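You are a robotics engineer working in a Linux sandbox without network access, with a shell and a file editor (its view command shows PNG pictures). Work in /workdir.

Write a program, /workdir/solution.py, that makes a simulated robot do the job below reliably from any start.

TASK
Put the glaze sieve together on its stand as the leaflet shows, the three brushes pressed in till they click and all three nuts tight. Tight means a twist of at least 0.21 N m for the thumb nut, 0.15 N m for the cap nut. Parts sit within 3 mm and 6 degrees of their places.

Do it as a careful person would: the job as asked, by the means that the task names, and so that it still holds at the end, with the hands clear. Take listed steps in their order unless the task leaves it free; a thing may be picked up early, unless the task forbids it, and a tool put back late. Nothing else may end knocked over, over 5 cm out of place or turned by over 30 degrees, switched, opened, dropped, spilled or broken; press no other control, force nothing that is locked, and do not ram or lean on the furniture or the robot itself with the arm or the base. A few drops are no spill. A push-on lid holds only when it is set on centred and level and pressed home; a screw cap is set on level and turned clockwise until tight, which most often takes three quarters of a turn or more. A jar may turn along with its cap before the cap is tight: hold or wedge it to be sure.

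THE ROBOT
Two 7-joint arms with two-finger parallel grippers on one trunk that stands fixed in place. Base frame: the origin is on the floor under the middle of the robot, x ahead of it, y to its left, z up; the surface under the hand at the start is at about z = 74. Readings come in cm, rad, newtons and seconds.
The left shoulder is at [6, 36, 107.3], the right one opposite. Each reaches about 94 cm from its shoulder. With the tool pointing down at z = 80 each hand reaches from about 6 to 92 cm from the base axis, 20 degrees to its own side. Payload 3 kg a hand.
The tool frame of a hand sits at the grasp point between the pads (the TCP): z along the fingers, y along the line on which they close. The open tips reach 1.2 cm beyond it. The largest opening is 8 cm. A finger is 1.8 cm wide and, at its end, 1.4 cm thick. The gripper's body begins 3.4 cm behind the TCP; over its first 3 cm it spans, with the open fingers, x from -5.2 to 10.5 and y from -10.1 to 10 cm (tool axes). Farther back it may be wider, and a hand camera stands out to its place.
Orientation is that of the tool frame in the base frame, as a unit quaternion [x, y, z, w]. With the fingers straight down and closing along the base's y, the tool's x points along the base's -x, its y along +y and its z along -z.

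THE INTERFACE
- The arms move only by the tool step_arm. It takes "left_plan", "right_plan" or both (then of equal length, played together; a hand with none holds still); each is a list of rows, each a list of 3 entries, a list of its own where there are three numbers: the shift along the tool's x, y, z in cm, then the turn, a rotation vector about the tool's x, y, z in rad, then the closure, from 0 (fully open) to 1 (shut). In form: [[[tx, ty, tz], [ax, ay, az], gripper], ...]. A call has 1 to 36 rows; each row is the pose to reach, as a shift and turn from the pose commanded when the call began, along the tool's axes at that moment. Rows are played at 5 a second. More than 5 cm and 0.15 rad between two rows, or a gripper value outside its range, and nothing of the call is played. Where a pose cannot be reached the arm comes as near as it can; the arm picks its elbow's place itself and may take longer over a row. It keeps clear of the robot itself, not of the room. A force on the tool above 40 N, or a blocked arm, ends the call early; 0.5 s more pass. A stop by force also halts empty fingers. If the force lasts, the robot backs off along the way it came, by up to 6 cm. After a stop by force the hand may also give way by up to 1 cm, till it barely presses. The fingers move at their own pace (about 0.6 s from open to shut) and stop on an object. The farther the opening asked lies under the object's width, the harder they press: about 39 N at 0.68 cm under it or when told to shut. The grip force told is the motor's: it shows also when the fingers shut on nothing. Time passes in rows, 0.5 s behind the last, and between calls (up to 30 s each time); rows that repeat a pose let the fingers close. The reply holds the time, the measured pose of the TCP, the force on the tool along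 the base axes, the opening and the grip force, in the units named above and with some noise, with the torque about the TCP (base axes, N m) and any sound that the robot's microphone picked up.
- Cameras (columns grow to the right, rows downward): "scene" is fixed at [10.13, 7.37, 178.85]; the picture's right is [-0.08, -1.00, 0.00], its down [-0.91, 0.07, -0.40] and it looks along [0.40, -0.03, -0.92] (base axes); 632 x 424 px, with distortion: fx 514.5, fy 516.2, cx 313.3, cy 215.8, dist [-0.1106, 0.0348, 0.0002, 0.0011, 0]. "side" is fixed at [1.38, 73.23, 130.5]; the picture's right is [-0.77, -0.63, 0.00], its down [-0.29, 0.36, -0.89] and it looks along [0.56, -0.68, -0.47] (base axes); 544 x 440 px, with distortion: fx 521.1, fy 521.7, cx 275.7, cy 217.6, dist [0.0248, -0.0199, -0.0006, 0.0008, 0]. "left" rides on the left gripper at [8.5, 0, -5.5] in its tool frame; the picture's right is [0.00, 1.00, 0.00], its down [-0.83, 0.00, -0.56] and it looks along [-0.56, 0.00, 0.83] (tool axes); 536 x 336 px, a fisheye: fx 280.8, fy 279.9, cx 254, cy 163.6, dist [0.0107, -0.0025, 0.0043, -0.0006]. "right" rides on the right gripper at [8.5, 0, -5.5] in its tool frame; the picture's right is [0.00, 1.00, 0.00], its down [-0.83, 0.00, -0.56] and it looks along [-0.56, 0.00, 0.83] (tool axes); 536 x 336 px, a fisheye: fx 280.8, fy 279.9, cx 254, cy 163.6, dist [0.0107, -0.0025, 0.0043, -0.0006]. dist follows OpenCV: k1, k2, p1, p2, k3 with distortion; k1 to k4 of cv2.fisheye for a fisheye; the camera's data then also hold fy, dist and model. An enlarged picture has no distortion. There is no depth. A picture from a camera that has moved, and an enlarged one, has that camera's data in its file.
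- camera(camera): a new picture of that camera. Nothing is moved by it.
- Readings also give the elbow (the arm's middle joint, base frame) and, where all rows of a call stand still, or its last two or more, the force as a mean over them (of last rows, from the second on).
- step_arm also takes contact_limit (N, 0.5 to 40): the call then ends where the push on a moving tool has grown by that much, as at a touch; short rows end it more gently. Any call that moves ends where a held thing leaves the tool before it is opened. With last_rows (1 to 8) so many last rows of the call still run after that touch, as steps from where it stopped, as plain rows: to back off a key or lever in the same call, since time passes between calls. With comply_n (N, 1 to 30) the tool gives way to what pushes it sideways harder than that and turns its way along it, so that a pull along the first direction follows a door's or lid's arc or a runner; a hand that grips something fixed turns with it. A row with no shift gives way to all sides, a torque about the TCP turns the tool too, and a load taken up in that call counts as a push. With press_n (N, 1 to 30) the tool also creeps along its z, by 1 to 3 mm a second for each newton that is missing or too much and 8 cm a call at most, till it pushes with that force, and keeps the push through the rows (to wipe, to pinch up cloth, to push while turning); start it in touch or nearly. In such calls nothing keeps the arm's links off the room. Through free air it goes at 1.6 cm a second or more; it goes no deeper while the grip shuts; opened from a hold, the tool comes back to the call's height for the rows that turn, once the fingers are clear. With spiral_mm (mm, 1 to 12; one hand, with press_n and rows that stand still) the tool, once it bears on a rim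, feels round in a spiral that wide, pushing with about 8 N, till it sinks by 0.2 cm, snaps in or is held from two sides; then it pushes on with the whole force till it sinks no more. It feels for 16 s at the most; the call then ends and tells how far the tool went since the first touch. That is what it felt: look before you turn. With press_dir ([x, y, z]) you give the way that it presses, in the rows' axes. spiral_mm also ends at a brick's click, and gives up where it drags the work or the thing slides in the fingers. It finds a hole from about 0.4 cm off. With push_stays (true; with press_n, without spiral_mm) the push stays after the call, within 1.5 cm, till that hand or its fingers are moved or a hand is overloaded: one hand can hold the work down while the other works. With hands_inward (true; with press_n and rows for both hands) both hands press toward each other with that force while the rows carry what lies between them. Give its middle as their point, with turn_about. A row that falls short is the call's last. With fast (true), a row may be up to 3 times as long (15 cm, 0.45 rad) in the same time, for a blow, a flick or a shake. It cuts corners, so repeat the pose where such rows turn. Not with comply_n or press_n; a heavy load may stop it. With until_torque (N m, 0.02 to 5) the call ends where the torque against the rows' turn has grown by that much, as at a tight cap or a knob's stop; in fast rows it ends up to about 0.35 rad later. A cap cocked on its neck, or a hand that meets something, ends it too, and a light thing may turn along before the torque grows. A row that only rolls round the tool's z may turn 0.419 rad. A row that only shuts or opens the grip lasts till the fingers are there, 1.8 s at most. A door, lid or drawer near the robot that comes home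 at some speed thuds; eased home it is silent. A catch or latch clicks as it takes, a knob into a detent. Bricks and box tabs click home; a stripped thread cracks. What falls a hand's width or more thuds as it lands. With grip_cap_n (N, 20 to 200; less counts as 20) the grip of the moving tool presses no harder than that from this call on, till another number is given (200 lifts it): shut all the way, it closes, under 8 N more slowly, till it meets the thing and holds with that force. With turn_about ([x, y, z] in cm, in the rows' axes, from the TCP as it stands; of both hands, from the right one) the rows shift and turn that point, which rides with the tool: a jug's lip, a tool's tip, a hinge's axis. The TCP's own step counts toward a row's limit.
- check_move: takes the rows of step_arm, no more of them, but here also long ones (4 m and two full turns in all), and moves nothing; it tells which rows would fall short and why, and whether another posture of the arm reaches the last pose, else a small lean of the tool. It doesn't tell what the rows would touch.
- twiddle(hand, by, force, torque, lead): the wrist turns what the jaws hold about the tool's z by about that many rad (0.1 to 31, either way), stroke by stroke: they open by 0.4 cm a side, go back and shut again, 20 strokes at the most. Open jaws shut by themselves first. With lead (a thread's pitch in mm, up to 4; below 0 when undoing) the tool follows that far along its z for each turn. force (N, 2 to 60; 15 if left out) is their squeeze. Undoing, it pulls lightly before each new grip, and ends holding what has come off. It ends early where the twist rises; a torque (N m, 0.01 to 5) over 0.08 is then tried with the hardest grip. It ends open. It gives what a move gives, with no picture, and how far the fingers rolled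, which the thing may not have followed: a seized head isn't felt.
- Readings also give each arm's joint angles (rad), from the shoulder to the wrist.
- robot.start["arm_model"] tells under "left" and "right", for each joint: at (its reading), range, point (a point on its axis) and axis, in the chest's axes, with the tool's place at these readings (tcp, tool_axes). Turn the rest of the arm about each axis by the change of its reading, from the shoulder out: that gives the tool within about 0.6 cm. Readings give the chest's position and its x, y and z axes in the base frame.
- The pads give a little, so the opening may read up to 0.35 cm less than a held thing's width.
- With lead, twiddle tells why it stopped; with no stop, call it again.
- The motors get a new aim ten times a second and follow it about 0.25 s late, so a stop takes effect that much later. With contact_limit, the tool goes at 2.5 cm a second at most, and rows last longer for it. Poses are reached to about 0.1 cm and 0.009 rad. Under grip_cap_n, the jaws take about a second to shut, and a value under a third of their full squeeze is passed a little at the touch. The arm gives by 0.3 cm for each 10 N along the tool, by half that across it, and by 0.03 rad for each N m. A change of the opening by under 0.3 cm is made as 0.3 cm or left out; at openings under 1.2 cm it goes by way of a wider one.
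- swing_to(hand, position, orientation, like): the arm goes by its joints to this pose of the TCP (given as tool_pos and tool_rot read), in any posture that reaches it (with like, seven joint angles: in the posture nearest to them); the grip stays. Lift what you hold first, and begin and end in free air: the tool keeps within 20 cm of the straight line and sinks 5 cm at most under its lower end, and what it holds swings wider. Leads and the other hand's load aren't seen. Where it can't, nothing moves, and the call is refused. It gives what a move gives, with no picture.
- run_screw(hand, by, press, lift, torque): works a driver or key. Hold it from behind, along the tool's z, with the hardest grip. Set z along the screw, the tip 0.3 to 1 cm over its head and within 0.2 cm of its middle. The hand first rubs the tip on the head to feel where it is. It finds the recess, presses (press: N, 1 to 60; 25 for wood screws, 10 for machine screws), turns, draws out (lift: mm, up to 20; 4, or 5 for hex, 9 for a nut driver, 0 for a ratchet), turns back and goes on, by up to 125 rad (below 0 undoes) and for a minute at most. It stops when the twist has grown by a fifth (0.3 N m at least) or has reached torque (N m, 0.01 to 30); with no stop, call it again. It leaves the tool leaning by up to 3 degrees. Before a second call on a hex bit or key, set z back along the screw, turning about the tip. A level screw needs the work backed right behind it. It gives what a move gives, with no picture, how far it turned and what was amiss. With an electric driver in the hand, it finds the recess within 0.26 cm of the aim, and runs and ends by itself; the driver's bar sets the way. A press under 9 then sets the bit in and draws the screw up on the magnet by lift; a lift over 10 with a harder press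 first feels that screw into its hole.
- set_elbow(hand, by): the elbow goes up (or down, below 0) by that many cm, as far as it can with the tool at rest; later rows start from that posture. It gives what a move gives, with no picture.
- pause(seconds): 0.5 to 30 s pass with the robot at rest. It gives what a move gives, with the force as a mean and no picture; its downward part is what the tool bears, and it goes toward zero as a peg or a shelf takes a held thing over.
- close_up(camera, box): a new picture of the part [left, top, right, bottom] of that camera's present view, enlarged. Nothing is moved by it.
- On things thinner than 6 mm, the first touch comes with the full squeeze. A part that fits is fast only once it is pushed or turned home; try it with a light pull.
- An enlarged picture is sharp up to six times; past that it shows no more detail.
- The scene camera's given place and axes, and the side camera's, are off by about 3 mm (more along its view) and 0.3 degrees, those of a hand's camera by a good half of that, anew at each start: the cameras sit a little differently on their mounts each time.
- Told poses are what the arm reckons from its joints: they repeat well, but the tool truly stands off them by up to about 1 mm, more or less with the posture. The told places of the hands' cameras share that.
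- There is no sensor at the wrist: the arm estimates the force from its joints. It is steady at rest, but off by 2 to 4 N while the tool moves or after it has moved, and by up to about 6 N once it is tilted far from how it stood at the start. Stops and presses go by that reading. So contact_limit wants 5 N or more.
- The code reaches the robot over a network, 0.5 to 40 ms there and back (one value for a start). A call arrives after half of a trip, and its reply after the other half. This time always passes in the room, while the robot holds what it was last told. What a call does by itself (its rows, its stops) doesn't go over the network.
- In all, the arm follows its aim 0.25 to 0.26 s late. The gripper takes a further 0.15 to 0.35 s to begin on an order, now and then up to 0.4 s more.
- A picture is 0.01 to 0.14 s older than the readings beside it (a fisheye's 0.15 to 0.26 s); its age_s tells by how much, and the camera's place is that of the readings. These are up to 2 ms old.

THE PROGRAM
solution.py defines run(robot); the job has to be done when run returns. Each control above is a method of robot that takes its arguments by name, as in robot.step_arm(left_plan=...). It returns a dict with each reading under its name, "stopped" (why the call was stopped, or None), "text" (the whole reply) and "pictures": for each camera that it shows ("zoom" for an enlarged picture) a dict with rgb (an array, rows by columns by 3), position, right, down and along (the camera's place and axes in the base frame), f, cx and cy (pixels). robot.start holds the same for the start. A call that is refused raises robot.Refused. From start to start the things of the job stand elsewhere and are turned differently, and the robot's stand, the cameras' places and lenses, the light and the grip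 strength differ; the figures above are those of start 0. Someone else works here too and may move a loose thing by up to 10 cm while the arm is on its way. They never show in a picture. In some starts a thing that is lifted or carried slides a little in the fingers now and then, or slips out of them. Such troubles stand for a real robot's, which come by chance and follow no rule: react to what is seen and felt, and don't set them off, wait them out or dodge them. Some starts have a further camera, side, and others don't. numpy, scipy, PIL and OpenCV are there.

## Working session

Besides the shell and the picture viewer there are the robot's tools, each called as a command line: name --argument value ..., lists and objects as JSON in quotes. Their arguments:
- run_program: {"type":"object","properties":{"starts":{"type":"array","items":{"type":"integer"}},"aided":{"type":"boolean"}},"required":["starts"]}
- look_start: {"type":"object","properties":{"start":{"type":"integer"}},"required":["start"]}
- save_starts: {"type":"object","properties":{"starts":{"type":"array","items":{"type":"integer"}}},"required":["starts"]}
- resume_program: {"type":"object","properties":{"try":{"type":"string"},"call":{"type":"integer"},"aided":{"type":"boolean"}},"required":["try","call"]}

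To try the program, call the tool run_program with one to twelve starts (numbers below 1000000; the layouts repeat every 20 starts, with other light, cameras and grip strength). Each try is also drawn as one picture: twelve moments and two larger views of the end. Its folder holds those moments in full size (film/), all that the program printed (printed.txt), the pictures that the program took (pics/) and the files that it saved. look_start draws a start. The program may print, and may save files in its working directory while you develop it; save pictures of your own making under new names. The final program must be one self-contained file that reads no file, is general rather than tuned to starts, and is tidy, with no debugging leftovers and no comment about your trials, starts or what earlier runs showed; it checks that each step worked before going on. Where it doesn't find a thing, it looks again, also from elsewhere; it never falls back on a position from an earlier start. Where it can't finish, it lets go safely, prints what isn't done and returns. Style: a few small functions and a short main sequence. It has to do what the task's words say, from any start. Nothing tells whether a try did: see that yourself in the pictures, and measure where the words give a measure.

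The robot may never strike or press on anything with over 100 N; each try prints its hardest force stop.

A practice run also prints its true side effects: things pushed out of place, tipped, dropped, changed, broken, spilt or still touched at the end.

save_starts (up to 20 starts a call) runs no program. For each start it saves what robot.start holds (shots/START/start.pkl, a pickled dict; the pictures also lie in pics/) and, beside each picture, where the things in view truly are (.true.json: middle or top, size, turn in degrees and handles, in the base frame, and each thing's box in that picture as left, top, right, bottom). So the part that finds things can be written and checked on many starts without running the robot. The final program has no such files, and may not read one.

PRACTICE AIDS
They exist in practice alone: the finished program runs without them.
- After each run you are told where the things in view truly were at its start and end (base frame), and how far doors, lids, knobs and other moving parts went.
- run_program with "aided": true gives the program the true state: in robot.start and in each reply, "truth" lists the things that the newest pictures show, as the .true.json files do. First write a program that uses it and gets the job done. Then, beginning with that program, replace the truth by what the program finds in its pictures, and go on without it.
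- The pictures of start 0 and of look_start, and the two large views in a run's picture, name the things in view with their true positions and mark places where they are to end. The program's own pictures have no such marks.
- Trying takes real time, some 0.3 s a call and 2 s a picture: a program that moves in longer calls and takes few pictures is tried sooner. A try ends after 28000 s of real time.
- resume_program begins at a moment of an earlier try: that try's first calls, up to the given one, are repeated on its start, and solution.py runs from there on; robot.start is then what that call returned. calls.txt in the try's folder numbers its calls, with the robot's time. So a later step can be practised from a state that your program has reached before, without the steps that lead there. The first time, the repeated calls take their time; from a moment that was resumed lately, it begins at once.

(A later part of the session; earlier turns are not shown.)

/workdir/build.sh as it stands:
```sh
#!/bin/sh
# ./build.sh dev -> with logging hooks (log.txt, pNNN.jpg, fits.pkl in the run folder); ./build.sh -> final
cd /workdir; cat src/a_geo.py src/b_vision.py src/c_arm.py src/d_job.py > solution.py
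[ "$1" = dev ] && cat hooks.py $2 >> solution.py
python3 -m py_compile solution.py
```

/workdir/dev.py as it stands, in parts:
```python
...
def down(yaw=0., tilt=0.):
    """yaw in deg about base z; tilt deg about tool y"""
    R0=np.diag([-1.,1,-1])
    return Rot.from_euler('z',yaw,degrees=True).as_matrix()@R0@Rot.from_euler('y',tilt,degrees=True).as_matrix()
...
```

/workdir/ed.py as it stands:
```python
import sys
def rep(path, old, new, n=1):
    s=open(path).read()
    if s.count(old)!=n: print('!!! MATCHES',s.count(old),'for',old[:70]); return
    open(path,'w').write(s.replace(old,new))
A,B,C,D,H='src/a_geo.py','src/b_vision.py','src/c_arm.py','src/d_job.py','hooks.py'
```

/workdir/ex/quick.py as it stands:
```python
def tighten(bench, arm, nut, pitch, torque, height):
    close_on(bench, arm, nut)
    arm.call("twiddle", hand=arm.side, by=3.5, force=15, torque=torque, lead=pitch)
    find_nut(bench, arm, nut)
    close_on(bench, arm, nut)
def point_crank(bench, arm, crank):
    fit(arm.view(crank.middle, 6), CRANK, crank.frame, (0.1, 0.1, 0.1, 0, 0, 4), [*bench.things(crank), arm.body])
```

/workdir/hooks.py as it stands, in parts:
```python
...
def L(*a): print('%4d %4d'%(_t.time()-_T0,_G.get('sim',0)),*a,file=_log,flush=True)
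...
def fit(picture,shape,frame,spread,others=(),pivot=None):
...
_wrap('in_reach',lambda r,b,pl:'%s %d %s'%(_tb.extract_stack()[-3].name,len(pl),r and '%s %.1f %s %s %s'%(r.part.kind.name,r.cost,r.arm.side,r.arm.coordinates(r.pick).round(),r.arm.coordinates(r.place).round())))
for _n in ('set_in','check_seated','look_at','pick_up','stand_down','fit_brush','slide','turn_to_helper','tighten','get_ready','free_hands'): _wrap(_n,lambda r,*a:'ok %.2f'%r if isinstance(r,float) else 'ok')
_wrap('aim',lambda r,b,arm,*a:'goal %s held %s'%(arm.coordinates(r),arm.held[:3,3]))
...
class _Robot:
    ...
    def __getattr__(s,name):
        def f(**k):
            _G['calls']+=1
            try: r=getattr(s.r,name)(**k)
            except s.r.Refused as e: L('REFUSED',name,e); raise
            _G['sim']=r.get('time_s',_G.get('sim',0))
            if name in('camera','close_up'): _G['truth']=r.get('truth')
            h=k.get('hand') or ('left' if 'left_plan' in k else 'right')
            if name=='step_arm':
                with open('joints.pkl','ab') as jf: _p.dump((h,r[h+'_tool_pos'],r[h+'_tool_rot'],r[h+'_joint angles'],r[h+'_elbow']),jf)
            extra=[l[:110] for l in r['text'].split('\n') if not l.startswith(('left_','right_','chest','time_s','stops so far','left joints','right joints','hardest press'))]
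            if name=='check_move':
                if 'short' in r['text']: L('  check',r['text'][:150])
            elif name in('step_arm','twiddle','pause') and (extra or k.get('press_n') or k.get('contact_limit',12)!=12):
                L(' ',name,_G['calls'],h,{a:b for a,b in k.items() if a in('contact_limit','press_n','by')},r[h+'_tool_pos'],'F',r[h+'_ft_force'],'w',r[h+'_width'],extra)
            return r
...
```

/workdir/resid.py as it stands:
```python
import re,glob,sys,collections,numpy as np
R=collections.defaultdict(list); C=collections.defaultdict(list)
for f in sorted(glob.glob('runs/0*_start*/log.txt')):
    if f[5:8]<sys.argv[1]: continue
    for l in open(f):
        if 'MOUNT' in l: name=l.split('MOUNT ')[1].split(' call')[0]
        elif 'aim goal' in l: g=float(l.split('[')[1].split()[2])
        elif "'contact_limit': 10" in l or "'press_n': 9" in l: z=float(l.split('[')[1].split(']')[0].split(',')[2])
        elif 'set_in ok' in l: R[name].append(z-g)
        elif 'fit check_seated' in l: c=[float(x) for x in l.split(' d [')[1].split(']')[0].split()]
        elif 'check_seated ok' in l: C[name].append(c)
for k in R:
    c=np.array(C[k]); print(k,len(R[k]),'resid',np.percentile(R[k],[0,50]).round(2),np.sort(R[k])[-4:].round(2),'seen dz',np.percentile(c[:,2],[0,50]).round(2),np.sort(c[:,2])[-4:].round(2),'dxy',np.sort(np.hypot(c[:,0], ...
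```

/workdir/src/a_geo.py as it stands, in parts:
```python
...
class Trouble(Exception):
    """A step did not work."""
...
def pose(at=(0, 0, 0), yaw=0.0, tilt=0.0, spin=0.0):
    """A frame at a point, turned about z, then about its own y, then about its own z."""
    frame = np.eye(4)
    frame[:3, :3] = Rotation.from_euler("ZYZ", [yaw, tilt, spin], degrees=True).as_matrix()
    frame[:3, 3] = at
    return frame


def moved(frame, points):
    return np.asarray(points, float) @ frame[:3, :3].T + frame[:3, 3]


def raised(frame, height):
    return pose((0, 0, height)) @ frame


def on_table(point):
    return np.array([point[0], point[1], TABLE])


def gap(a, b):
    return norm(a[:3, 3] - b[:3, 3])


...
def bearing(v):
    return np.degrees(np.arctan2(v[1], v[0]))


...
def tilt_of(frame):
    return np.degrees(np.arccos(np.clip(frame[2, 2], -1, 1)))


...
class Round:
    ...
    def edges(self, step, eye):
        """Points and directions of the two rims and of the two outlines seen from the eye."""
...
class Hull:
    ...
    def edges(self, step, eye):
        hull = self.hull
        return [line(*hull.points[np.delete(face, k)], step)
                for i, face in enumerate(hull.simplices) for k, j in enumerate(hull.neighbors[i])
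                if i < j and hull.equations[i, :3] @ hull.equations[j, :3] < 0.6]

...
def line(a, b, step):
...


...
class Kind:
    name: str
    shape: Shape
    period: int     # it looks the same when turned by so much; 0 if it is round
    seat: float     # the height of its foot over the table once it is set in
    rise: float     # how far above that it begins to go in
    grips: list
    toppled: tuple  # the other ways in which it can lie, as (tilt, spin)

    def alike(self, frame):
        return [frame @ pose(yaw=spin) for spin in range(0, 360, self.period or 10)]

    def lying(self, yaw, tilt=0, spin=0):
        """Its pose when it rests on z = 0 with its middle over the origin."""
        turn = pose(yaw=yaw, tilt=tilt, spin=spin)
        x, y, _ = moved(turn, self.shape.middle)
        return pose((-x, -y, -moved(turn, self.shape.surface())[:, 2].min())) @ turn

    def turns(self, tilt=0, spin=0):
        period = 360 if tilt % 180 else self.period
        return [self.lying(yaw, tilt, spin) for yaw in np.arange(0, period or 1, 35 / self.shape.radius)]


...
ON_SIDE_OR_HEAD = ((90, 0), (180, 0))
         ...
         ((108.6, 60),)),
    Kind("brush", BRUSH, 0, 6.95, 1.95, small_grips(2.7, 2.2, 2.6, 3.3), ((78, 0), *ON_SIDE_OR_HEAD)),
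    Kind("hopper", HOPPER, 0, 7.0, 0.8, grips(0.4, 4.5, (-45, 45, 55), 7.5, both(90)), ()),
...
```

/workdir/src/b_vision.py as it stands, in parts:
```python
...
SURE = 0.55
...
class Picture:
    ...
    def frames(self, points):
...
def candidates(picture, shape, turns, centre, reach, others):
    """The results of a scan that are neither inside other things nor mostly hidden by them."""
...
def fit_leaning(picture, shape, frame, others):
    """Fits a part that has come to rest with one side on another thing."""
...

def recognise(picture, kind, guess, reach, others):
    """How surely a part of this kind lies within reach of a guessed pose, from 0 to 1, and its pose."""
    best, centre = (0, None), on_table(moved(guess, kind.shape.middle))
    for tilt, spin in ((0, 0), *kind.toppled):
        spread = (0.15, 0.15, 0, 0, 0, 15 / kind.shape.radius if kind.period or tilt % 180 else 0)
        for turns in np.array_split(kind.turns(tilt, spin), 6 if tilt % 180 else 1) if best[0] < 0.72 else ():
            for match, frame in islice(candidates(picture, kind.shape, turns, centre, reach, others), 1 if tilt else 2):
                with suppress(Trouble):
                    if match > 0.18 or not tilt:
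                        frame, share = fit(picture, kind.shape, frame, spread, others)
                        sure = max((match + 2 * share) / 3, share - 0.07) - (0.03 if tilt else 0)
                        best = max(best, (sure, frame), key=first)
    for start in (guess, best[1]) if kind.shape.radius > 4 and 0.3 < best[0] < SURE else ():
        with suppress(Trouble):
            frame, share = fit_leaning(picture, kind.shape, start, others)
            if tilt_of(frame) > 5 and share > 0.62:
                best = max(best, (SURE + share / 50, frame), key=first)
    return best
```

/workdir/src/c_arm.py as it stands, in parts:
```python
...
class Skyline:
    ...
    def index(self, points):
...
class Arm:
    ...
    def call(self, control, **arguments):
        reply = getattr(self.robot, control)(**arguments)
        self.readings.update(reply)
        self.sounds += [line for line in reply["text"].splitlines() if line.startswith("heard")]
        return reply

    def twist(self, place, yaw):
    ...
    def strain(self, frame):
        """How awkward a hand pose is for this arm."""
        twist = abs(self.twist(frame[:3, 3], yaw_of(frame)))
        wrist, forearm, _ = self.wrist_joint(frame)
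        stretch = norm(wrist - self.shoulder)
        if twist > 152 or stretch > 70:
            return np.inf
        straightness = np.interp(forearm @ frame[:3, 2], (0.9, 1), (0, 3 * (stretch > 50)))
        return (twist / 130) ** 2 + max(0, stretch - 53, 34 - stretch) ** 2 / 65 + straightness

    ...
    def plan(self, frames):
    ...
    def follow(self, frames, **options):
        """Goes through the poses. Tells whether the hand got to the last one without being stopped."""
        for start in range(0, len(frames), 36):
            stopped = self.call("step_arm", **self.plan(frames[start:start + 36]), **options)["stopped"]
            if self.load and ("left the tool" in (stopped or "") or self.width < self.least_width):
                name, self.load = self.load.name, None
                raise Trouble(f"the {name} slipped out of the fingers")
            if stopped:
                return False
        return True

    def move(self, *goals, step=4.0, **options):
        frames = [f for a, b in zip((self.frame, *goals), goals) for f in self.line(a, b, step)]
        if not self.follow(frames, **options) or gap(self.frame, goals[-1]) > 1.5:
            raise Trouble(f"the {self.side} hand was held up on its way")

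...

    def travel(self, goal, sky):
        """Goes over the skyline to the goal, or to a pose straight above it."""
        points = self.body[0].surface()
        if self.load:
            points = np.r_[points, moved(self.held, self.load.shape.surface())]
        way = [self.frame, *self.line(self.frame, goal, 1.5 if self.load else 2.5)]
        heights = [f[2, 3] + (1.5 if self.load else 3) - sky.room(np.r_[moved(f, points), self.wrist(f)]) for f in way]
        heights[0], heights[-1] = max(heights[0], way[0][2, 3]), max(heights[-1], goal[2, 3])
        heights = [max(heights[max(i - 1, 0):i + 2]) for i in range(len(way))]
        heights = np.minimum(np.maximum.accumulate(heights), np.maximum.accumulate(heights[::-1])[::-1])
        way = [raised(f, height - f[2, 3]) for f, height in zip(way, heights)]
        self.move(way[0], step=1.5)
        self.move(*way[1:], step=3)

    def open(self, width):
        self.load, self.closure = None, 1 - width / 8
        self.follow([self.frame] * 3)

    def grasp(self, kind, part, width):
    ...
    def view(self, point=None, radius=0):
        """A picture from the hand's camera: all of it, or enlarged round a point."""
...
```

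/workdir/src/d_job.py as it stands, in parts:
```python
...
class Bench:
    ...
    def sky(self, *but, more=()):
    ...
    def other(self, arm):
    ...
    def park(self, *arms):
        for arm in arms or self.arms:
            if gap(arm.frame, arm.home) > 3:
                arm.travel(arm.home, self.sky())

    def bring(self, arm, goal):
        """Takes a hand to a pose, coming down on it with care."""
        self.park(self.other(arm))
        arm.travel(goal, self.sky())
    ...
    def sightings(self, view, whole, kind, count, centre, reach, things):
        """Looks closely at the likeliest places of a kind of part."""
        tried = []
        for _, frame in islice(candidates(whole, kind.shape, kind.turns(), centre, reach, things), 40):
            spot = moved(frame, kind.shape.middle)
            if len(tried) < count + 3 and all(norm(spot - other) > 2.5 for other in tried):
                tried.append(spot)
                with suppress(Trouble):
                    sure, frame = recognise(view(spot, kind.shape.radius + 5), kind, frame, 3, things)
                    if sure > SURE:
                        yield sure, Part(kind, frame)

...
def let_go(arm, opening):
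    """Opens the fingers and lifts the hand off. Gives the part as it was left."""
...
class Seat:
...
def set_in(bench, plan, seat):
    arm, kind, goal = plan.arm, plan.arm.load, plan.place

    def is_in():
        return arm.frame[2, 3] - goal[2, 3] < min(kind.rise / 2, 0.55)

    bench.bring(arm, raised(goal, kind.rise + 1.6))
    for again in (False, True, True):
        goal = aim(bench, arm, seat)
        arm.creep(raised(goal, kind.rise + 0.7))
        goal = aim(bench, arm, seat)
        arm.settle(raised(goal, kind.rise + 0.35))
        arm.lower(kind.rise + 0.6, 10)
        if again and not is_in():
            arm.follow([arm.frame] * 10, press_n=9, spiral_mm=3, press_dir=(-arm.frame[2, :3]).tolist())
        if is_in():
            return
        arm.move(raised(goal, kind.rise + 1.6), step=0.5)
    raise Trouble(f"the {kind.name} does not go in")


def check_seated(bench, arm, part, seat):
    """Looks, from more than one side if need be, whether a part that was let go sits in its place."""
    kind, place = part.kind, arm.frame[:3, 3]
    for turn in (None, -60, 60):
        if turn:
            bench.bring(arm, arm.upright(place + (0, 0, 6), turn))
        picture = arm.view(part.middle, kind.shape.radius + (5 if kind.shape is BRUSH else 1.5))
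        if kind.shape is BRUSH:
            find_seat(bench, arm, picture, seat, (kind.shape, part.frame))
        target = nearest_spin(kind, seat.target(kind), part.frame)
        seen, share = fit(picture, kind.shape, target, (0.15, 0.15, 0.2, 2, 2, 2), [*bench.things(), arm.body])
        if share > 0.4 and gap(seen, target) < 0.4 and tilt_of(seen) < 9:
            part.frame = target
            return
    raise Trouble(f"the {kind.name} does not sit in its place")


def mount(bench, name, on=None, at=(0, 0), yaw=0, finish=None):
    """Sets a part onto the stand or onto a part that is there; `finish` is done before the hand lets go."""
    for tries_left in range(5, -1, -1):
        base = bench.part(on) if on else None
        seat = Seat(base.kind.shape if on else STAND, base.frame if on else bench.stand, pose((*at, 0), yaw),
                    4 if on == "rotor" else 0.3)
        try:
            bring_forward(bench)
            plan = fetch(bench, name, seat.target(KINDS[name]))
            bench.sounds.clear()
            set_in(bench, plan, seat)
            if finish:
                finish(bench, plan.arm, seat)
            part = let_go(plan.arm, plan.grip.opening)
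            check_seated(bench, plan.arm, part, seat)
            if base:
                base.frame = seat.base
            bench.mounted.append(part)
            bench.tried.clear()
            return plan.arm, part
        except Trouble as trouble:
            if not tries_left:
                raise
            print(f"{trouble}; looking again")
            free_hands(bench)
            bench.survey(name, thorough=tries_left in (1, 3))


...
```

```bash
cd /workdir && python3 - <<'E'
from ed import *
rep(C,'''        reply = getattr(self.robot, control)(**arguments)
''','''        try:
            reply = getattr(self.robot, control)(**arguments)
        except self.robot.Refused as refusal:
            raise Trouble(f"the {self.side} arm refused a move ({refusal})") from refusal
''')
rep(C,'''            stopped = self.call("step_arm", **self.plan(frames[start:start + 36]), **options)["stopped"]
''','''            stretch = frames[start:start + 36]
            stopped = self.call("step_arm", **self.plan(stretch), **options)["stopped"]
''')
rep(C,"            if stopped:\n                return False","            if stopped or gap(self.frame, stretch[-1]) > 1.5:\n                return False")
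rep(C,"        if not self.follow(frames, **options) or gap(self.frame, goals[-1]) > 1.5:","        if not self.follow(frames, **options):")
rep(C,'''    def open(self, width):''','''    def swing_home(self):
        """Gets the arm out of a posture from which it can't go straight."""
        self.follow(self.line(self.frame, raised(self.frame, (self.home - self.frame)[2, 3]), 2))
        self.call("swing_to", hand=self.side, position=self.home[:3, 3].tolist(), orientation=[0, 1, 0, 0],
                  like=self.robot.start[self.side + "_joint angles"])

    def open(self, width):''')
rep(C,'''        return (twist / 130) ** 2 + max(0, stretch - 53, 34 - stretch) ** 2 / 65 + straightness''',
'''        crossing = max(0, -self.sign * bearing(wrist - self.shoulder) - 45)
        return (twist / 130) ** 2 + max(0, stretch - 53, 34 - stretch) ** 2 / 65 + straightness + (crossing / 8) ** 2''')
rep(D,'''            if gap(arm.frame, arm.home) > 3:
                arm.travel(arm.home, self.sky())
''','''            try:
                if gap(arm.frame, arm.home) > 3:
                    arm.travel(arm.home, self.sky())
            except Trouble:
                arm.swing_home()
''')
rep(D,'''            with suppress(Trouble):
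                self.park(self.other(arm))
                arm.open(8)
                arm.travel(pose(spot, bearing(spot - arm.shoulder)) @ pose((-6, 0, 24), 0, 150, 180), self.sky())
''','''            hand = pose((-6, 0, 24), 0, 150, 180) if x > 0 else pose((-4, 0, 24), 0, 180)
            with suppress(Trouble):
                self.park(self.other(arm))
                arm.open(8)
                arm.travel(pose(spot, bearing(spot - arm.shoulder)) @ hand, self.sky())
''')
s=open(B).read(); i=s.index('def recognise(')
open(B,'w').write(s[:i]+'''def readings_of(picture, kind, rest, centre, reach, others):
    """The ways to read a picture as a part that rests so: how sure each is, its pose, and its share of edges."""
    on_side = rest[0] % 180
    spread = (0.15, 0.15, 0, 0, 0, 15 / kind.shape.radius if kind.period or on_side else 0)
    for turns in np.array_split(kind.turns(*rest), 6 if on_side else 1):
        for match, frame in islice(candidates(picture, kind.shape, turns, centre, reach, others), 1 if on_side else 2):
            with suppress(Trouble):
                if match > 0.18 or not on_side:
                    frame, share = fit(picture, kind.shape, frame, spread, others)
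                    yield max((match + 2 * share) / 3, share - 0.07) - 0.03 * any(rest), frame, share


def recognise(picture, kind, guess, reach, others, fallen=True):
    """How surely a part of this kind lies within reach of a guessed pose, from 0 to 1, and its pose."""
    def merit(reading):
        """A nut on its head shows all the edges of an upright one, and more."""
        sure, frame, share = reading
        return sure + 0.15 * (tilt_of(frame) > 135 and share > 0.57)

    centre, best = on_table(moved(guess, kind.shape.middle)), (0, guess, 0)
    for rest in ((0, 0), *kind.toppled * fallen):
        if best[0] < 0.72 or rest[0] == 180:
            best = max([best, *readings_of(picture, kind, rest, centre, reach, others)], key=merit)
    if fallen and kind.shape.radius > 4 and 0.3 < best[0] < SURE:
        for start in (guess, best[1]):
            with suppress(Trouble):
                frame, share = fit_leaning(picture, kind.shape, start, others)
                if tilt_of(frame) > 5 and share > 0.62:
                    return SURE + 0.01, frame
    return best[:2]
''')
rep(D,'''                    sure, frame = recognise(view(spot, kind.shape.radius + 5), kind, frame, 3, things)''',
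'''                    sure, frame = recognise(view(spot, kind.shape.radius + 5), kind, frame, 3, things, bool(self.spots))''')
rep(D,'''    def is_in():
        return arm.frame[2, 3] - goal[2, 3] < min(kind.rise / 2, 0.55)
''','''    def short():
        return arm.frame[2, 3] - goal[2, 3] - kind.slack
''')
rep(D,'''        if again and not is_in():
''','''        if short() > 0 and (again or short() < kind.rise / 5):
''')
rep(D,"        if is_in():\n","        if short() < 0:\n")
rep(A,'''    toppled: tuple  # the other ways in which it can lie, as (tilt, spin)
''','''    toppled: tuple  # the other ways in which it can lie, as (tilt, spin)
    slack: float = 0.22
''')
rep(A,"((78, 0), *ON_SIDE_OR_HEAD))","((78, 0), *ON_SIDE_OR_HEAD), slack=0.55)")
rep(D,'''def check_seated(bench, arm, part, seat):''','''def is_seated(bench, arm, part, seat):''')
rep(D,'''        if share > 0.4 and gap(seen, target) < 0.4 and tilt_of(seen) < 9:
            part.frame = target
            return
    raise Trouble(f"the {kind.name} does not sit in its place")
''','''        if share > 0.4 and gap(seen, target) < 0.4 and (seen - target)[2, 3] < kind.slack and tilt_of(seen) < 9:
            part.frame = target
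            return True
    return False


def leave_seated(bench, plan, seat):
    """Lets go of a part that was set in. One that does not stay home is taken again and eased down."""
    arm, kind, hand = plan.arm, plan.arm.load, plan.arm.frame
    for _ in range(3):
        part = let_go(arm, plan.grip.opening)
        if is_seated(bench, arm, part, seat):
            return part
        bench.bring(arm, raised(hand, 0.4))
        arm.grasp(kind, raised(part.frame, 0.4), plan.grip.width)
        arm.feel_in()
    raise Trouble(f"the {kind.name} does not sit in its place")
''')
rep(D,'''            part = let_go(plan.arm, plan.grip.opening)
            check_seated(bench, plan.arm, part, seat)
''','''            part = leave_seated(bench, plan, seat)
''')
rep(D,'''            arm.follow([arm.frame] * 10, press_n=9, spiral_mm=3, press_dir=(-arm.frame[2, :3]).tolist())
''','''            arm.feel_in()
''')
rep(C,'''    def travel(self, goal, sky):''','''    def feel_in(self):
        """Pushes down while it feels round for the way in."""
        self.follow([self.frame] * 10, press_n=9, spiral_mm=3, press_dir=(-self.frame[2, :3]).tolist())

    def travel(self, goal, sky):''')
rep(H,"'check_seated',","'leave_seated',")
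rep(H,"if name=='check_move':","if name=='swing_to': L('SWING',h,r[h+'_tool_pos'])\n            elif name=='check_move':")
E
sed -i 's/fit check_seated/fit is_seated/; s/check_seated ok/leave_seated ok/' resid.py; sed -i 's/REFUSED/REFUSED\\|SWING\\|out of reach/' lt
export OMP_NUM_THREADS=1; python3 bench3.py 0 > /tmp/b0 & python3 bench3.py 1 > /tmp/b1; wait; sort -n /tmp/b0 /tmp/b1 | grep -c FAIL; ./build.sh dev ex/quick.py
```

```text
0
```

```bash
cd /workdir && python3 - <<'E'
from ed import *
rep(C,'''            stopped = self.call("step_arm", **self.plan(stretch), **options)["stopped"]
            if self.load and ("left the tool" in (stopped or "") or''','''            reply = self.call("step_arm", **self.plan(stretch), **options)
            if self.load and ("left the tool" in reply["text"] or''')
rep(C,"            if stopped or gap(self.frame, stretch[-1]) > 1.5:","""            if reply["stopped"] or "out of reach" in reply["text"] and gap(self.frame, stretch[-1]) > 1.5:""")
rep(C,"        if not self.follow(frames, **options):","        if not self.follow(frames, **options) or gap(self.frame, goals[-1]) > 1.5:")
E
grep -h "left the tool" runs/*/log.txt | head -2 | cut -c1-250; ./build.sh dev
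```

```text
 121   80   step_arm 70 left {} [52.0, 20.22, 86.13] F [-0.3, -0.2, 0.0] w 0.0 ['stopped in row 7 (left hand): the held thing left the tool; the commanded pose is now the measured one']
 349  391   step_arm 278 left {} [52.67, 22.53, 91.34] F [0.5, 0.5, -1.0] w 0.0 ['stopped in row 7 (left hand): the held thing left the tool; the commanded pose is now the measured one']
```

run_program --starts '[204,205,206,207,208,210,211,213,216,218]' --aided true

```text
start 204: the program ran to its end; ended at 92 s after 77 calls; force stops 0; side effects: sv hopper is still touched; picture: runs/035_start204/film.png
truly, at the start (base frame, cm): mesh screen middle [63.2, 14.9, 75.8], turned 180.0 degrees; brush rotor middle [61.3, -38.4, 78.9], turned -45.0 degrees; sieve hopper middle [79.4, 4.9, 77.0], turned -104.0 degrees; sieve bridge middle [73.9, -40.4, 74.6], turned -87.0 degrees; brass bush middle [45.7, -51.1, 75.1], turned 153.0 degrees; sieve crank middle [46.7, -5.9, 76.3], turned -96.0 degrees; sieve brush middle [45.2, -22.5, 75.7], turned 6.0 degrees; sieve brush middle [53.1, -21.2, 75.7], turned 98.0 degrees; sieve brush middle [79.1, -23.8, 75.7], turned 178.0 degrees; thumb nut middle [74.0, -22.1, 74.7], turned -140.0 degrees; thumb nut middle [81.6, -8.1, 74.7], turned -87.0 degrees; cap nut middle [49.0, 12.1, 74.9], turned -9.0 degrees; catch bowl middle [63.8, -13.4, 76.3], turned -12.0 degrees
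truly, at the end (base frame, cm): mesh screen middle [63.2, 14.9, 75.8], turned 180.0 degrees; brush rotor middle [61.3, -38.4, 78.9], turned -45.0 degrees; sieve hopper middle [59.7, -20.0, 93.9], turned -130.0 degrees; sieve bridge middle [73.9, -40.4, 74.6], turned -87.0 degrees; brass bush middle [45.7, -51.1, 75.1], turned 153.0 degrees; sieve crank middle [46.7, -5.9, 76.3], turned -96.0 degrees; sieve brush middle [45.2, -22.5, 75.7], turned 6.0 degrees; sieve brush middle [53.1, -21.2, 75.7], turned 98.0 degrees; sieve brush middle [79.1, -23.8, 75.7], turned 178.0 degrees; thumb nut middle [74.0, -22.1, 74.7], turned -140.0 degrees; thumb nut middle [81.6, -8.1, 74.7], turned -87.0 degrees; cap nut middle [49.0, 12.1, 74.9], turned -9.0 degrees; catch bowl middle [63.8, -13.4, 76.3], turned -12.0 degrees; leaflet middle [94.4, -22.5, 87.3], turned -103.0 degrees
the left hand was held up on its way; looking again
Stopped: the left hand was held up on its way. Not done: screen, rotor, brush 1, brush 2, brush 3, hopper, bridge, bush, left thumb nut, right thumb nut, crank, cap nut.
real 181 s

start 205: the program ran to its end; ended at 1532 s after 691 calls; force stops 0; side effects: none; picture: runs/035_start205/film.png
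truly, at the start (base frame, cm): mesh screen middle [51.7, 46.2, 75.8], turned -114.0 degrees; brush rotor middle [55.0, -12.0, 78.9], turned -59.0 degrees; sieve hopper middle [72.7, 34.9, 77.0], turned 111.0 degrees; sieve bridge middle [70.8, -29.8, 74.6], turned 143.0 degrees; brass bush middle [54.2, -22.2, 75.1], turned 115.0 degrees; sieve crank middle [78.2, 10.4, 76.3], turned 97.0 degrees; sieve brush middle [58.6, -2.2, 75.7], turned -8.0 degrees; sieve brush middle [48.2, 8.5, 75.7], turned -162.0 degrees; sieve brush middle [76.4, 1.7, 75.7], turned 42.0 degrees; thumb nut middle [53.6, 24.4, 74.7], turned -163.0 degrees; thumb nut middle [48.0, 25.4, 74.7], turned 31.0 degrees; cap nut middle [82.3, -8.3, 74.9], turned -55.0 degrees; catch bowl middle [66.7, 12.1, 76.3], turned 2.0 degrees
truly, at the end (base frame, cm): mesh screen middle [66.7, 12.0, 82.2], turned -150.0 degrees; brush rotor middle [67.6, 12.1, 87.1], turned -90.0 degrees; sieve hopper middle [66.7, 12.1, 84.0], turned 136.0 degrees; sieve bridge middle [66.7, 12.0, 87.6], turned -87.0 degrees; brass bush middle [66.7, 12.0, 88.2], turned 91.0 degrees; sieve crank middle [67.0, 9.6, 91.9], turned -85.0 degrees; sieve brush middle [70.0, 12.0, 82.6], turned 114.0 degrees; sieve brush middle [65.1, 14.9, 82.6], turned 57.0 degrees; sieve brush middle [65.1, 9.2, 82.6], turned 150.0 degrees; thumb nut middle [66.4, 21.8, 89.0], turned 141.0 degrees; thumb nut middle [67.1, 2.4, 89.0], turned 19.0 degrees; cap nut middle [66.7, 12.1, 91.7], turned -127.0 degrees
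the crank is not where it was; looking again
the right hand was held up on its way; looking again
The sieve is together.
real 1611 s

start 206: the program ran to its end; ended at 2062 s after 1057 calls; force stops 0; side effects: none; picture: runs/035_start206/film.png
truly, at the start (base frame, cm): mesh screen middle [53.6, 22.3, 75.8], turned 107.0 degrees; brush rotor middle [45.3, -23.6, 78.9], turned 113.0 degrees; sieve hopper middle [86.7, 28.8, 77.0], turned 65.0 degrees; sieve bridge middle [64.4, -22.8, 74.6], turned -29.0 degrees; brass bush middle [71.0, -36.6, 75.1], turned 55.0 degrees; sieve crank middle [53.1, 5.7, 76.3], turned -177.0 degrees; sieve brush middle [76.4, 8.5, 75.7], turned -4.0 degrees; sieve brush middle [53.8, -3.5, 75.7], turned -127.0 degrees; sieve brush middle [75.8, -5.6, 75.7], turned 41.0 degrees; thumb nut middle [56.2, -12.1, 74.7], turned 48.0 degrees; thumb nut middle [71.0, 29.9, 74.7], turned -104.0 degrees; cap nut middle [76.1, 13.3, 74.9], turned -59.0 degrees; catch bowl middle [65.3, 4.1, 76.3], turned -7.0 degrees
truly, at the end (base frame, cm): mesh screen middle [65.3, 4.0, 82.2], turned 100.0 degrees; brush rotor middle [64.4, 4.4, 87.1], turned 64.0 degrees; sieve hopper middle [65.3, 4.0, 84.0], turned 71.0 degrees; sieve bridge middle [65.2, 4.0, 87.6], turned 83.0 degrees; brass bush middle [65.1, 4.0, 88.2], turned 74.0 degrees; sieve crank middle [52.5, -19.4, 76.3], turned -56.0 degrees; sieve brush middle [65.5, 0.7, 82.7], turned -101.0 degrees; sieve brush middle [62.3, 5.4, 82.6], turned 156.0 degrees; sieve brush middle [68.0, 5.8, 82.7], turned -53.0 degrees; thumb nut middle [64.0, -5.5, 89.0], turned 93.0 degrees; thumb nut middle [66.5, 13.7, 89.0], turned -98.0 degrees; cap nut middle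 [49.9, -0.1, 74.9], turned 127.0 degrees
the crank does not go in; looking again
the crank does not go in; looking again
the crank does not go in; looking again
the crank does not go in; looking again
the crank does not go in; looking again
Stopped: the crank does not go in. Not done: crank, cap nut.
real 1969 s

start 207: the program ran to its end; ended at 1375 s after 613 calls; force stops 0; side effects: none; picture: runs/035_start207/film.png
truly, at the start (base frame, cm): mesh screen middle [38.6, 37.7, 75.8], turned 13.0 degrees; brush rotor middle [43.6, -11.4, 78.9], turned -125.0 degrees; sieve hopper middle [56.8, 35.4, 77.0], turned -95.0 degrees; sieve bridge middle [53.6, -14.3, 74.6], turned -96.0 degrees; brass bush middle [39.2, -25.9, 75.1], turned -158.0 degrees; sieve crank middle [68.8, -19.2, 76.3], turned -177.0 degrees; sieve brush middle [30.6, -25.4, 75.7], turned 155.0 degrees; sieve brush middle [42.1, 2.2, 75.7], turned 151.0 degrees; sieve brush middle [69.0, -11.9, 75.7], turned -54.0 degrees; thumb nut middle [61.5, -2.0, 74.7], turned 43.0 degrees; thumb nut middle [60.5, 5.2, 74.7], turned 128.0 degrees; cap nut middle [65.1, 22.6, 74.9], turned -103.0 degrees; catch bowl middle [50.7, 12.3, 76.3], turned -1.0 degrees
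truly, at the end (base frame, cm): mesh screen middle [50.6, 12.4, 82.2], turned -8.0 degrees; brush rotor middle [51.5, 12.3, 87.1], turned -97.0 degrees; sieve hopper middle [50.7, 12.3, 84.0], turned -74.0 degrees; sieve bridge middle [50.8, 12.4, 87.6], turned -91.0 degrees; brass bush middle [50.7, 12.3, 88.2], turned -107.0 degrees; sieve crank middle [50.6, 9.8, 91.9], turned -92.0 degrees; sieve brush middle [53.9, 12.0, 82.6], turned 95.0 degrees; sieve brush middle [49.4, 15.4, 82.6], turned 26.0 degrees; sieve brush middle [48.7, 9.7, 82.6], turned -9.0 degrees; thumb nut middle [50.5, 2.6, 89.0], turned -11.0 degrees; thumb nut middle [50.8, 22.0, 89.0], turned -95.0 degrees; cap nut middle [50.6, 12.3, 91.7], turned 83.0 degrees
The sieve is together.
real 1367 s

start 208: the program ran to its end; ended at 1443 s after 749 calls; force stops 0; side effects: none; picture: runs/035_start208/film.png
truly, at the start (base frame, cm): mesh screen middle [51.3, 29.6, 75.8], turned -103.0 degrees; brush rotor middle [41.6, -1.3, 78.9], turned 176.0 degrees; sieve hopper middle [71.9, 38.7, 77.0], turned -93.0 degrees; sieve bridge middle [69.8, -19.4, 74.6], turned -39.0 degrees; brass bush middle [53.9, -23.4, 75.1], turned -133.0 degrees; sieve crank middle [72.4, 22.9, 76.3], turned 38.0 degrees; sieve brush middle [38.4, -23.4, 75.7], turned 7.0 degrees; sieve brush middle [49.1, 10.4, 75.7], turned -4.0 degrees; sieve brush middle [46.1, -17.8, 75.7], turned -127.0 degrees; thumb nut middle [62.3, -1.8, 74.7], turned 70.0 degrees; thumb nut middle [44.6, 20.1, 74.7], turned 158.0 degrees; cap nut middle [49.3, 16.9, 74.9], turned 105.0 degrees; catch bowl middle [60.7, 13.2, 76.3], turned -13.0 degrees
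truly, at the end (base frame, cm): mesh screen middle [60.7, 13.3, 82.2], turned -117.0 degrees; brush rotor middle [61.0, 12.5, 87.1], turned -163.0 degrees; sieve hopper middle [60.8, 13.2, 84.0], turned -104.0 degrees; sieve bridge middle [60.7, 13.2, 87.6], turned 78.0 degrees; brass bush middle [60.7, 13.3, 88.1], turned -136.0 degrees; sieve crank middle [54.4, -2.7, 75.0], turned 132.0 degrees; sieve brush middle [61.7, 10.1, 82.6], turned -86.0 degrees; sieve brush middle [63.0, 15.7, 82.6], turned -166.0 degrees; sieve brush middle [57.5, 14.0, 82.6], turned -29.0 degrees; thumb nut middle [58.5, 3.7, 89.0], turned 61.0 degrees; thumb nut middle [62.8, 22.7, 89.0], turned 150.0 degrees; cap nut middle [49.3, 16.9, 74.9], turned 105.0 degrees
the crank slipped out of the fingers; looking again
no hand can get at the crank; looking again
no hand can get at the crank; looking again
no hand can get at the crank; looking again
no hand can get at the crank; looking again
Stopped: no hand can get at the crank. Not done: crank, cap nut.
real 1208 s

start 210: the program ran to its end; ended at 2167 s after 1202 calls; force stops 0; side effects: none; picture: runs/035_start210/film.png
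truly, at the start (base frame, cm): mesh screen middle [49.1, 31.5, 75.8], turned -13.0 degrees; brush rotor middle [39.4, -20.0, 78.9], turned 61.0 degrees; sieve hopper middle [67.1, 18.9, 77.0], turned -16.0 degrees; sieve bridge middle [61.4, -20.9, 74.6], turned -180.0 degrees; brass bush middle [47.3, -26.6, 75.1], turned 155.0 degrees; sieve crank middle [72.9, -38.3, 76.3], turned -152.0 degrees; sieve brush middle [48.7, -32.1, 75.7], turned -120.0 degrees; sieve brush middle [72.4, -1.8, 75.7], turned -143.0 degrees; sieve brush middle [62.9, -38.3, 75.7], turned 79.0 degrees; thumb nut middle [44.0, 8.4, 74.7], turned 161.0 degrees; thumb nut middle [43.2, 1.0, 74.7], turned 123.0 degrees; cap nut middle [68.8, 4.2, 74.9], turned -27.0 degrees; catch bowl middle [57.4, -2.3, 76.3], turned -11.0 degrees
truly, at the end (base frame, cm): mesh screen middle [57.4, -2.4, 82.2], turned -36.0 degrees; brush rotor middle [56.6, -2.1, 87.1], turned 69.0 degrees; sieve hopper middle [57.4, -2.3, 84.0], turned 4.0 degrees; sieve bridge middle [57.4, -2.4, 87.6], turned 80.0 degrees; brass bush middle [57.3, -2.5, 88.6], turned 177.0 degrees; sieve crank middle [59.5, 23.1, 76.3], turned -51.0 degrees; sieve brush middle [57.9, -5.7, 82.6], turned -89.0 degrees; sieve brush middle [59.9, -0.4, 82.7], turned -42.0 degrees; sieve brush middle [54.3, -1.2, 82.6], turned -172.0 degrees; thumb nut middle [59.1, 7.2, 89.0], turned 148.0 degrees; thumb nut middle [55.6, -11.9, 89.0], turned 172.0 degrees; cap nut middle [42.1, -9.3, 74.9], turned -6.0 degrees
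the brush slipped out of the fingers; looking again
the crank does not go in; looking again
the crank does not go in; looking again
the crank does not go in; looking again
the crank does not go in; looking again
the crank does not go in; looking again
Stopped: the crank does not go in. Not done: crank, cap nut.
real 2050 s

start 211: the program ran to its end; ended at 1028 s after 494 calls; force stops 0; side effects: none; picture: runs/035_start211/film.png
truly, at the start (base frame, cm): mesh screen middle [48.5, 24.3, 75.8], turned -4.0 degrees; brush rotor middle [54.7, -33.2, 78.9], turned 140.0 degrees; sieve hopper middle [65.3, 28.7, 77.0], turned 99.0 degrees; sieve bridge middle [73.0, -24.2, 74.6], turned -53.0 degrees; brass bush middle [86.4, -18.4, 75.1], turned -94.0 degrees; sieve crank middle [52.4, -12.9, 76.3], turned -116.0 degrees; sieve brush middle [79.9, 18.5, 75.7], turned -163.0 degrees; sieve brush middle [53.3, 5.9, 75.7], turned -151.0 degrees; sieve brush middle [56.2, -21.0, 75.7], turned 47.0 degrees; thumb nut middle [42.3, 10.9, 74.7], turned -9.0 degrees; thumb nut middle [53.1, -1.5, 74.7], turned -179.0 degrees; cap nut middle [70.9, -8.6, 74.9], turned -55.0 degrees; catch bowl middle [63.0, 7.1, 76.3], turned 9.0 degrees
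truly, at the end (base frame, cm): mesh screen middle [62.9, 7.2, 82.2], turned 6.0 degrees; brush rotor middle [62.1, 7.0, 87.1], turned 102.0 degrees; sieve hopper middle [63.0, 7.1, 84.0], turned 132.0 degrees; sieve bridge middle [63.0, 7.2, 87.6], turned 99.0 degrees; brass bush middle [63.0, 7.2, 88.1], turned -145.0 degrees; sieve crank middle [52.4, -12.9, 76.3], turned -116.0 degrees; sieve brush middle [59.7, 6.5, 82.6], turned -133.0 degrees; sieve brush middle [64.0, 10.3, 82.6], turned 102.0 degrees; sieve brush middle [65.1, 4.7, 82.6], turned -84.0 degrees; thumb nut middle [61.5, 16.7, 89.0], turned -10.0 degrees; thumb nut middle [64.6, -2.5, 89.0], turned -170.0 degrees; cap nut middle [70.9, -8.6, 74.9], turned -55.0 degrees
Stopped: the right hand was held up on its way. Not done: crank, cap nut.
real 890 s

start 213: the program ran to its end; ended at 1820 s after 908 calls; force stops 0; side effects: none; picture: runs/035_start213/film.png
truly, at the start (base frame, cm): mesh screen middle [53.6, 24.1, 75.8], turned -114.0 degrees; brush rotor middle [51.1, -13.3, 78.9], turned 104.0 degrees; sieve hopper middle [79.5, 24.3, 77.0], turned -5.0 degrees; sieve bridge middle [76.3, -20.1, 74.6], turned -120.0 degrees; brass bush middle [53.3, -31.4, 75.1], turned -118.0 degrees; sieve crank middle [78.0, -5.4, 76.3], turned 170.0 degrees; sieve brush middle [61.8, -18.1, 75.7], turned -107.0 degrees; sieve brush middle [46.1, -23.8, 75.7], turned -24.0 degrees; sieve brush middle [43.3, -34.7, 75.7], turned 22.0 degrees; thumb nut middle [56.9, 7.1, 74.7], turned 165.0 degrees; thumb nut middle [67.0, 26.8, 74.7], turned 158.0 degrees; cap nut middle [44.9, -1.8, 74.9], turned 134.0 degrees; catch bowl middle [66.1, 0.9, 76.3], turned -10.0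 degrees
truly, at the end (base frame, cm): mesh screen middle [66.1, 0.9, 82.2], turned -126.0 degrees; brush rotor middle [66.9, 0.7, 87.1], turned -103.0 degrees; sieve hopper middle [66.2, 0.9, 84.0], turned -3.0 degrees; sieve bridge middle [66.1, 0.9, 87.6], turned -100.0 degrees; brass bush middle [66.1, 0.9, 88.2], turned -113.0 degrees; sieve crank middle [65.7, -1.6, 91.9], turned -98.0 degrees; sieve brush middle [63.8, -1.5, 82.6], turned 81.0 degrees; sieve brush middle [69.3, 0.2, 82.6], turned -97.0 degrees; sieve brush middle [65.1, 4.1, 82.6], turned 91.0 degrees; thumb nut middle [64.4, -8.6, 89.0], turned -132.0 degrees; thumb nut middle [67.8, 10.5, 89.0], turned 98.0 degrees; cap nut middle [66.1, 0.9, 91.7], turned 152.0 degrees
no hand can get at the thumb nut; looking again
no hand can get at the thumb nut; looking again
no hand can get at the thumb nut; looking again
The sieve is together.
real 1745 s

start 216: the program ran to its end; ended at 1653 s after 803 calls; force stops 1, the hardest at 40 N; side effects: none; picture: runs/035_start216/film.png
truly, at the start (base frame, cm): mesh screen middle [36.8, 13.1, 75.8], turned 1.0 degrees; brush rotor middle [33.0, -23.1, 78.9], turned 126.0 degrees; sieve hopper middle [57.1, 23.2, 77.0], turned 9.0 degrees; sieve bridge middle [67.4, -14.8, 74.6], turned 86.0 degrees; brass bush middle [56.1, -24.9, 75.1], turned -145.0 degrees; sieve crank middle [63.0, -33.8, 76.3], turned 60.0 degrees; sieve brush middle [57.4, -18.4, 75.7], turned -10.0 degrees; sieve brush middle [43.9, -41.6, 75.7], turned -79.0 degrees; sieve brush middle [43.0, -25.5, 75.7], turned 127.0 degrees; thumb nut middle [67.6, 3.3, 74.7], turned 141.0 degrees; thumb nut middle [32.0, 2.7, 74.7], turned -166.0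 degrees; cap nut middle [48.6, -19.9, 74.9], turned -1.0 degrees; leaflet middle [82.6, -8.0, 87.3], turned -93.0 degrees; catch bowl middle [51.3, -3.1, 76.3], turned -6.0 degrees
truly, at the end (base frame, cm): mesh screen middle [51.3, -3.1, 82.2], turned 12.0 degrees; brush rotor middle [52.0, -2.6, 87.1], turned -53.0 degrees; sieve hopper middle [51.3, -3.1, 84.0], turned -44.0 degrees; sieve bridge middle [51.3, -3.0, 87.6], turned 84.0 degrees; brass bush middle [51.3, -3.1, 88.1], turned -141.0 degrees; sieve crank middle [53.0, -5.0, 91.9], turned -48.0 degrees; sieve brush middle [51.7, -6.4, 82.6], turned -14.0 degrees; sieve brush middle [48.3, -1.8, 82.6], turned 51.0 degrees; sieve brush middle [53.9, -1.1, 82.6], turned 105.0 degrees; thumb nut middle [50.3, -12.8, 89.0], turned -27.0 degrees; thumb nut middle [52.3, 6.5, 89.0], turned -178.0 degrees; cap nut middle [51.3, -3.1, 91.7], turned -39.0 degrees
the right hand was held up on its way; looking again
the thumb nut slipped out of the fingers; looking again
The sieve is together.
real 1657 s

start 218: the program ran to its end; ended at 1848 s after 765 calls; force stops 0; side effects: none; picture: runs/035_start218/film.png
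truly, at the start (base frame, cm): mesh screen middle [63.4, 34.3, 75.8], turned 15.0 degrees; brush rotor middle [45.8, -16.2, 78.9], turned -94.0 degrees; sieve hopper middle [88.3, 26.2, 77.0], turned -80.0 degrees; sieve bridge middle [71.1, -35.7, 74.6], turned 92.0 degrees; brass bush middle [77.7, -9.9, 75.1], turned 123.0 degrees; sieve crank middle [81.5, 0.3, 76.3], turned 136.0 degrees; sieve brush middle [59.0, -36.6, 75.7], turned 93.0 degrees; sieve brush middle [48.9, -33.6, 75.7], turned 89.0 degrees; sieve brush middle [58.3, 9.0, 75.7], turned 142.0 degrees; thumb nut middle [52.3, 8.0, 74.7], turned 92.0 degrees; thumb nut middle [77.3, 12.2, 74.7], turned 138.0 degrees; cap nut middle [54.7, 1.2, 74.9], turned 15.0 degrees; catch bowl middle [67.8, 1.1, 76.3], turned -11.0 degrees
truly, at the end (base frame, cm): mesh screen middle [67.7, 1.0, 82.2], turned 7.0 degrees; brush rotor middle [67.9, 1.8, 87.1], turned -16.0 degrees; sieve hopper middle [67.8, 1.0, 84.0], turned -79.0 degrees; sieve bridge middle [67.7, 1.0, 87.6], turned 79.0 degrees; brass bush middle [67.7, 1.0, 88.2], turned 154.0 degrees; sieve crank middle [67.2, -1.5, 91.9], turned -100.0 degrees; sieve brush middle [68.6, 4.2, 82.6], turned 127.0 degrees; sieve brush middle [70.0, -1.4, 82.6], turned 4.0 degrees; sieve brush middle [64.5, 0.1, 82.6], turned -174.0 degrees; thumb nut middle [69.7, 10.6, 89.0], turned 42.0 degrees; thumb nut middle [66.0, -8.4, 89.0], turned -78.0 degrees; cap nut middle [67.7, 1.0, 91.7], turned 126.0 degrees
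the thumb nut slipped out of the fingers; looking again
the bush slipped out of the fingers; looking again
The sieve is together.
real 2173 s
```

```bash
cd /workdir && sed -i 's/extra=\[l\[:110\]/extra=[l.replace("out of reach, approached as far as the arm can","out of reach").replace("(1 is at the shoulder)","")[:150]/' hooks.py; for s in 204 211 205 216; do echo == $s; grep -v " r3 " runs/035_start$s/log.txt | grep -B4 "held up" | grep -v "recognise\|look_at\|fit " | sed 's/  */ /g; s/approached as far as the arm can//' | cut -c1-230 | head -8; done; ./lt 035 204 5
```

```text
== 204
 172 82 pick_up ok
 178 88 step_arm 73 left {} [60.56, -12.6, 97.07] F [0.2, -3.4, -0.2] w 0.41 ['left hand out of reach, : row 25 (row 25: joint 1 at its end (1 is at the shou']
 178 88 stand_down TROUBLE the left hand was held up on its way
 179 90 step_arm 75 left {} [60.56, -12.59, 97.06] F [0.2, -3.3, -0.4] w 0.41 ['left hand out of reach, : row 1 (row 1: joint 1 at its end (1 is at the should']
 179 90 stand_down TROUBLE the left hand was held up on its way
 179 90 free_hands TROUBLE the left hand was held up on its way
 181 91 step_arm 77 left {} [60.56, -12.59, 97.06] F [0.2, -3.4, -0.6] w 0.41 ['left hand out of reach, : row 1 (row 1: joint 1 at its end (1 is at the should']
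 181 91 stand_down TROUBLE the left hand was held up on its way
== 211
 883 1016 twiddle 488 right {'by': 15} [64.62, -2.5, 89.46] F [-0.9, 0.4, -1.2] w 4.58 ['fingers rolled: 7.505', 'strokes: 5', 'stopped: the twist at the wrist rose to the torque asked for']
 885 1017 tighten ok
 886 1020 step_arm 492 right {} [63.51, 3.65, 96.04] F [1.0, 1.3, -0.3] w 4.17 ['right hand out of reach, : row 4 (row 4: joint 1 at its end (1 is at the shoul']
 886 1020 read_rotor TROUBLE the right hand was held up on its way
== 205
 885 879 step_arm 498 right {'contact_limit': 12} [82.72, -8.11, 79.35] F [1.8, -3.1, -1.3] w 3.74 ['the right forearm leant on something, up to 46 N', 'stopped in row 3 (right hand): the arm was blocked (forearm on something outs
 885 879 pick_up TROUBLE the right hand was held up on its way
== 216
 297 200 step_arm 138 right {'contact_limit': 12} [57.69, -18.24, 78.66] F [0.2, -1.3, 0.4] w 3.93 ['the right forearm leant on something, up to 43 N', 'stopped in row 4 (right hand): the arm was blocked (forearm on something outs
 297 200 pick_up TROUBLE the right hand was held up on its way
90 stand_down TROUBLE the left hand was held up on its way
90 free_hands TROUBLE the left hand was held up on its way
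91 step_arm 77 left {} [60.56, -12.59, 97.06] F [0.2, -3.4, -0.6] w 0.41 ['left hand out of reach, approached as far as the arm ca
91 stand_down TROUBLE the left hand was held up on its way
91 free_hands TROUBLE the left hand was held up on its way
```

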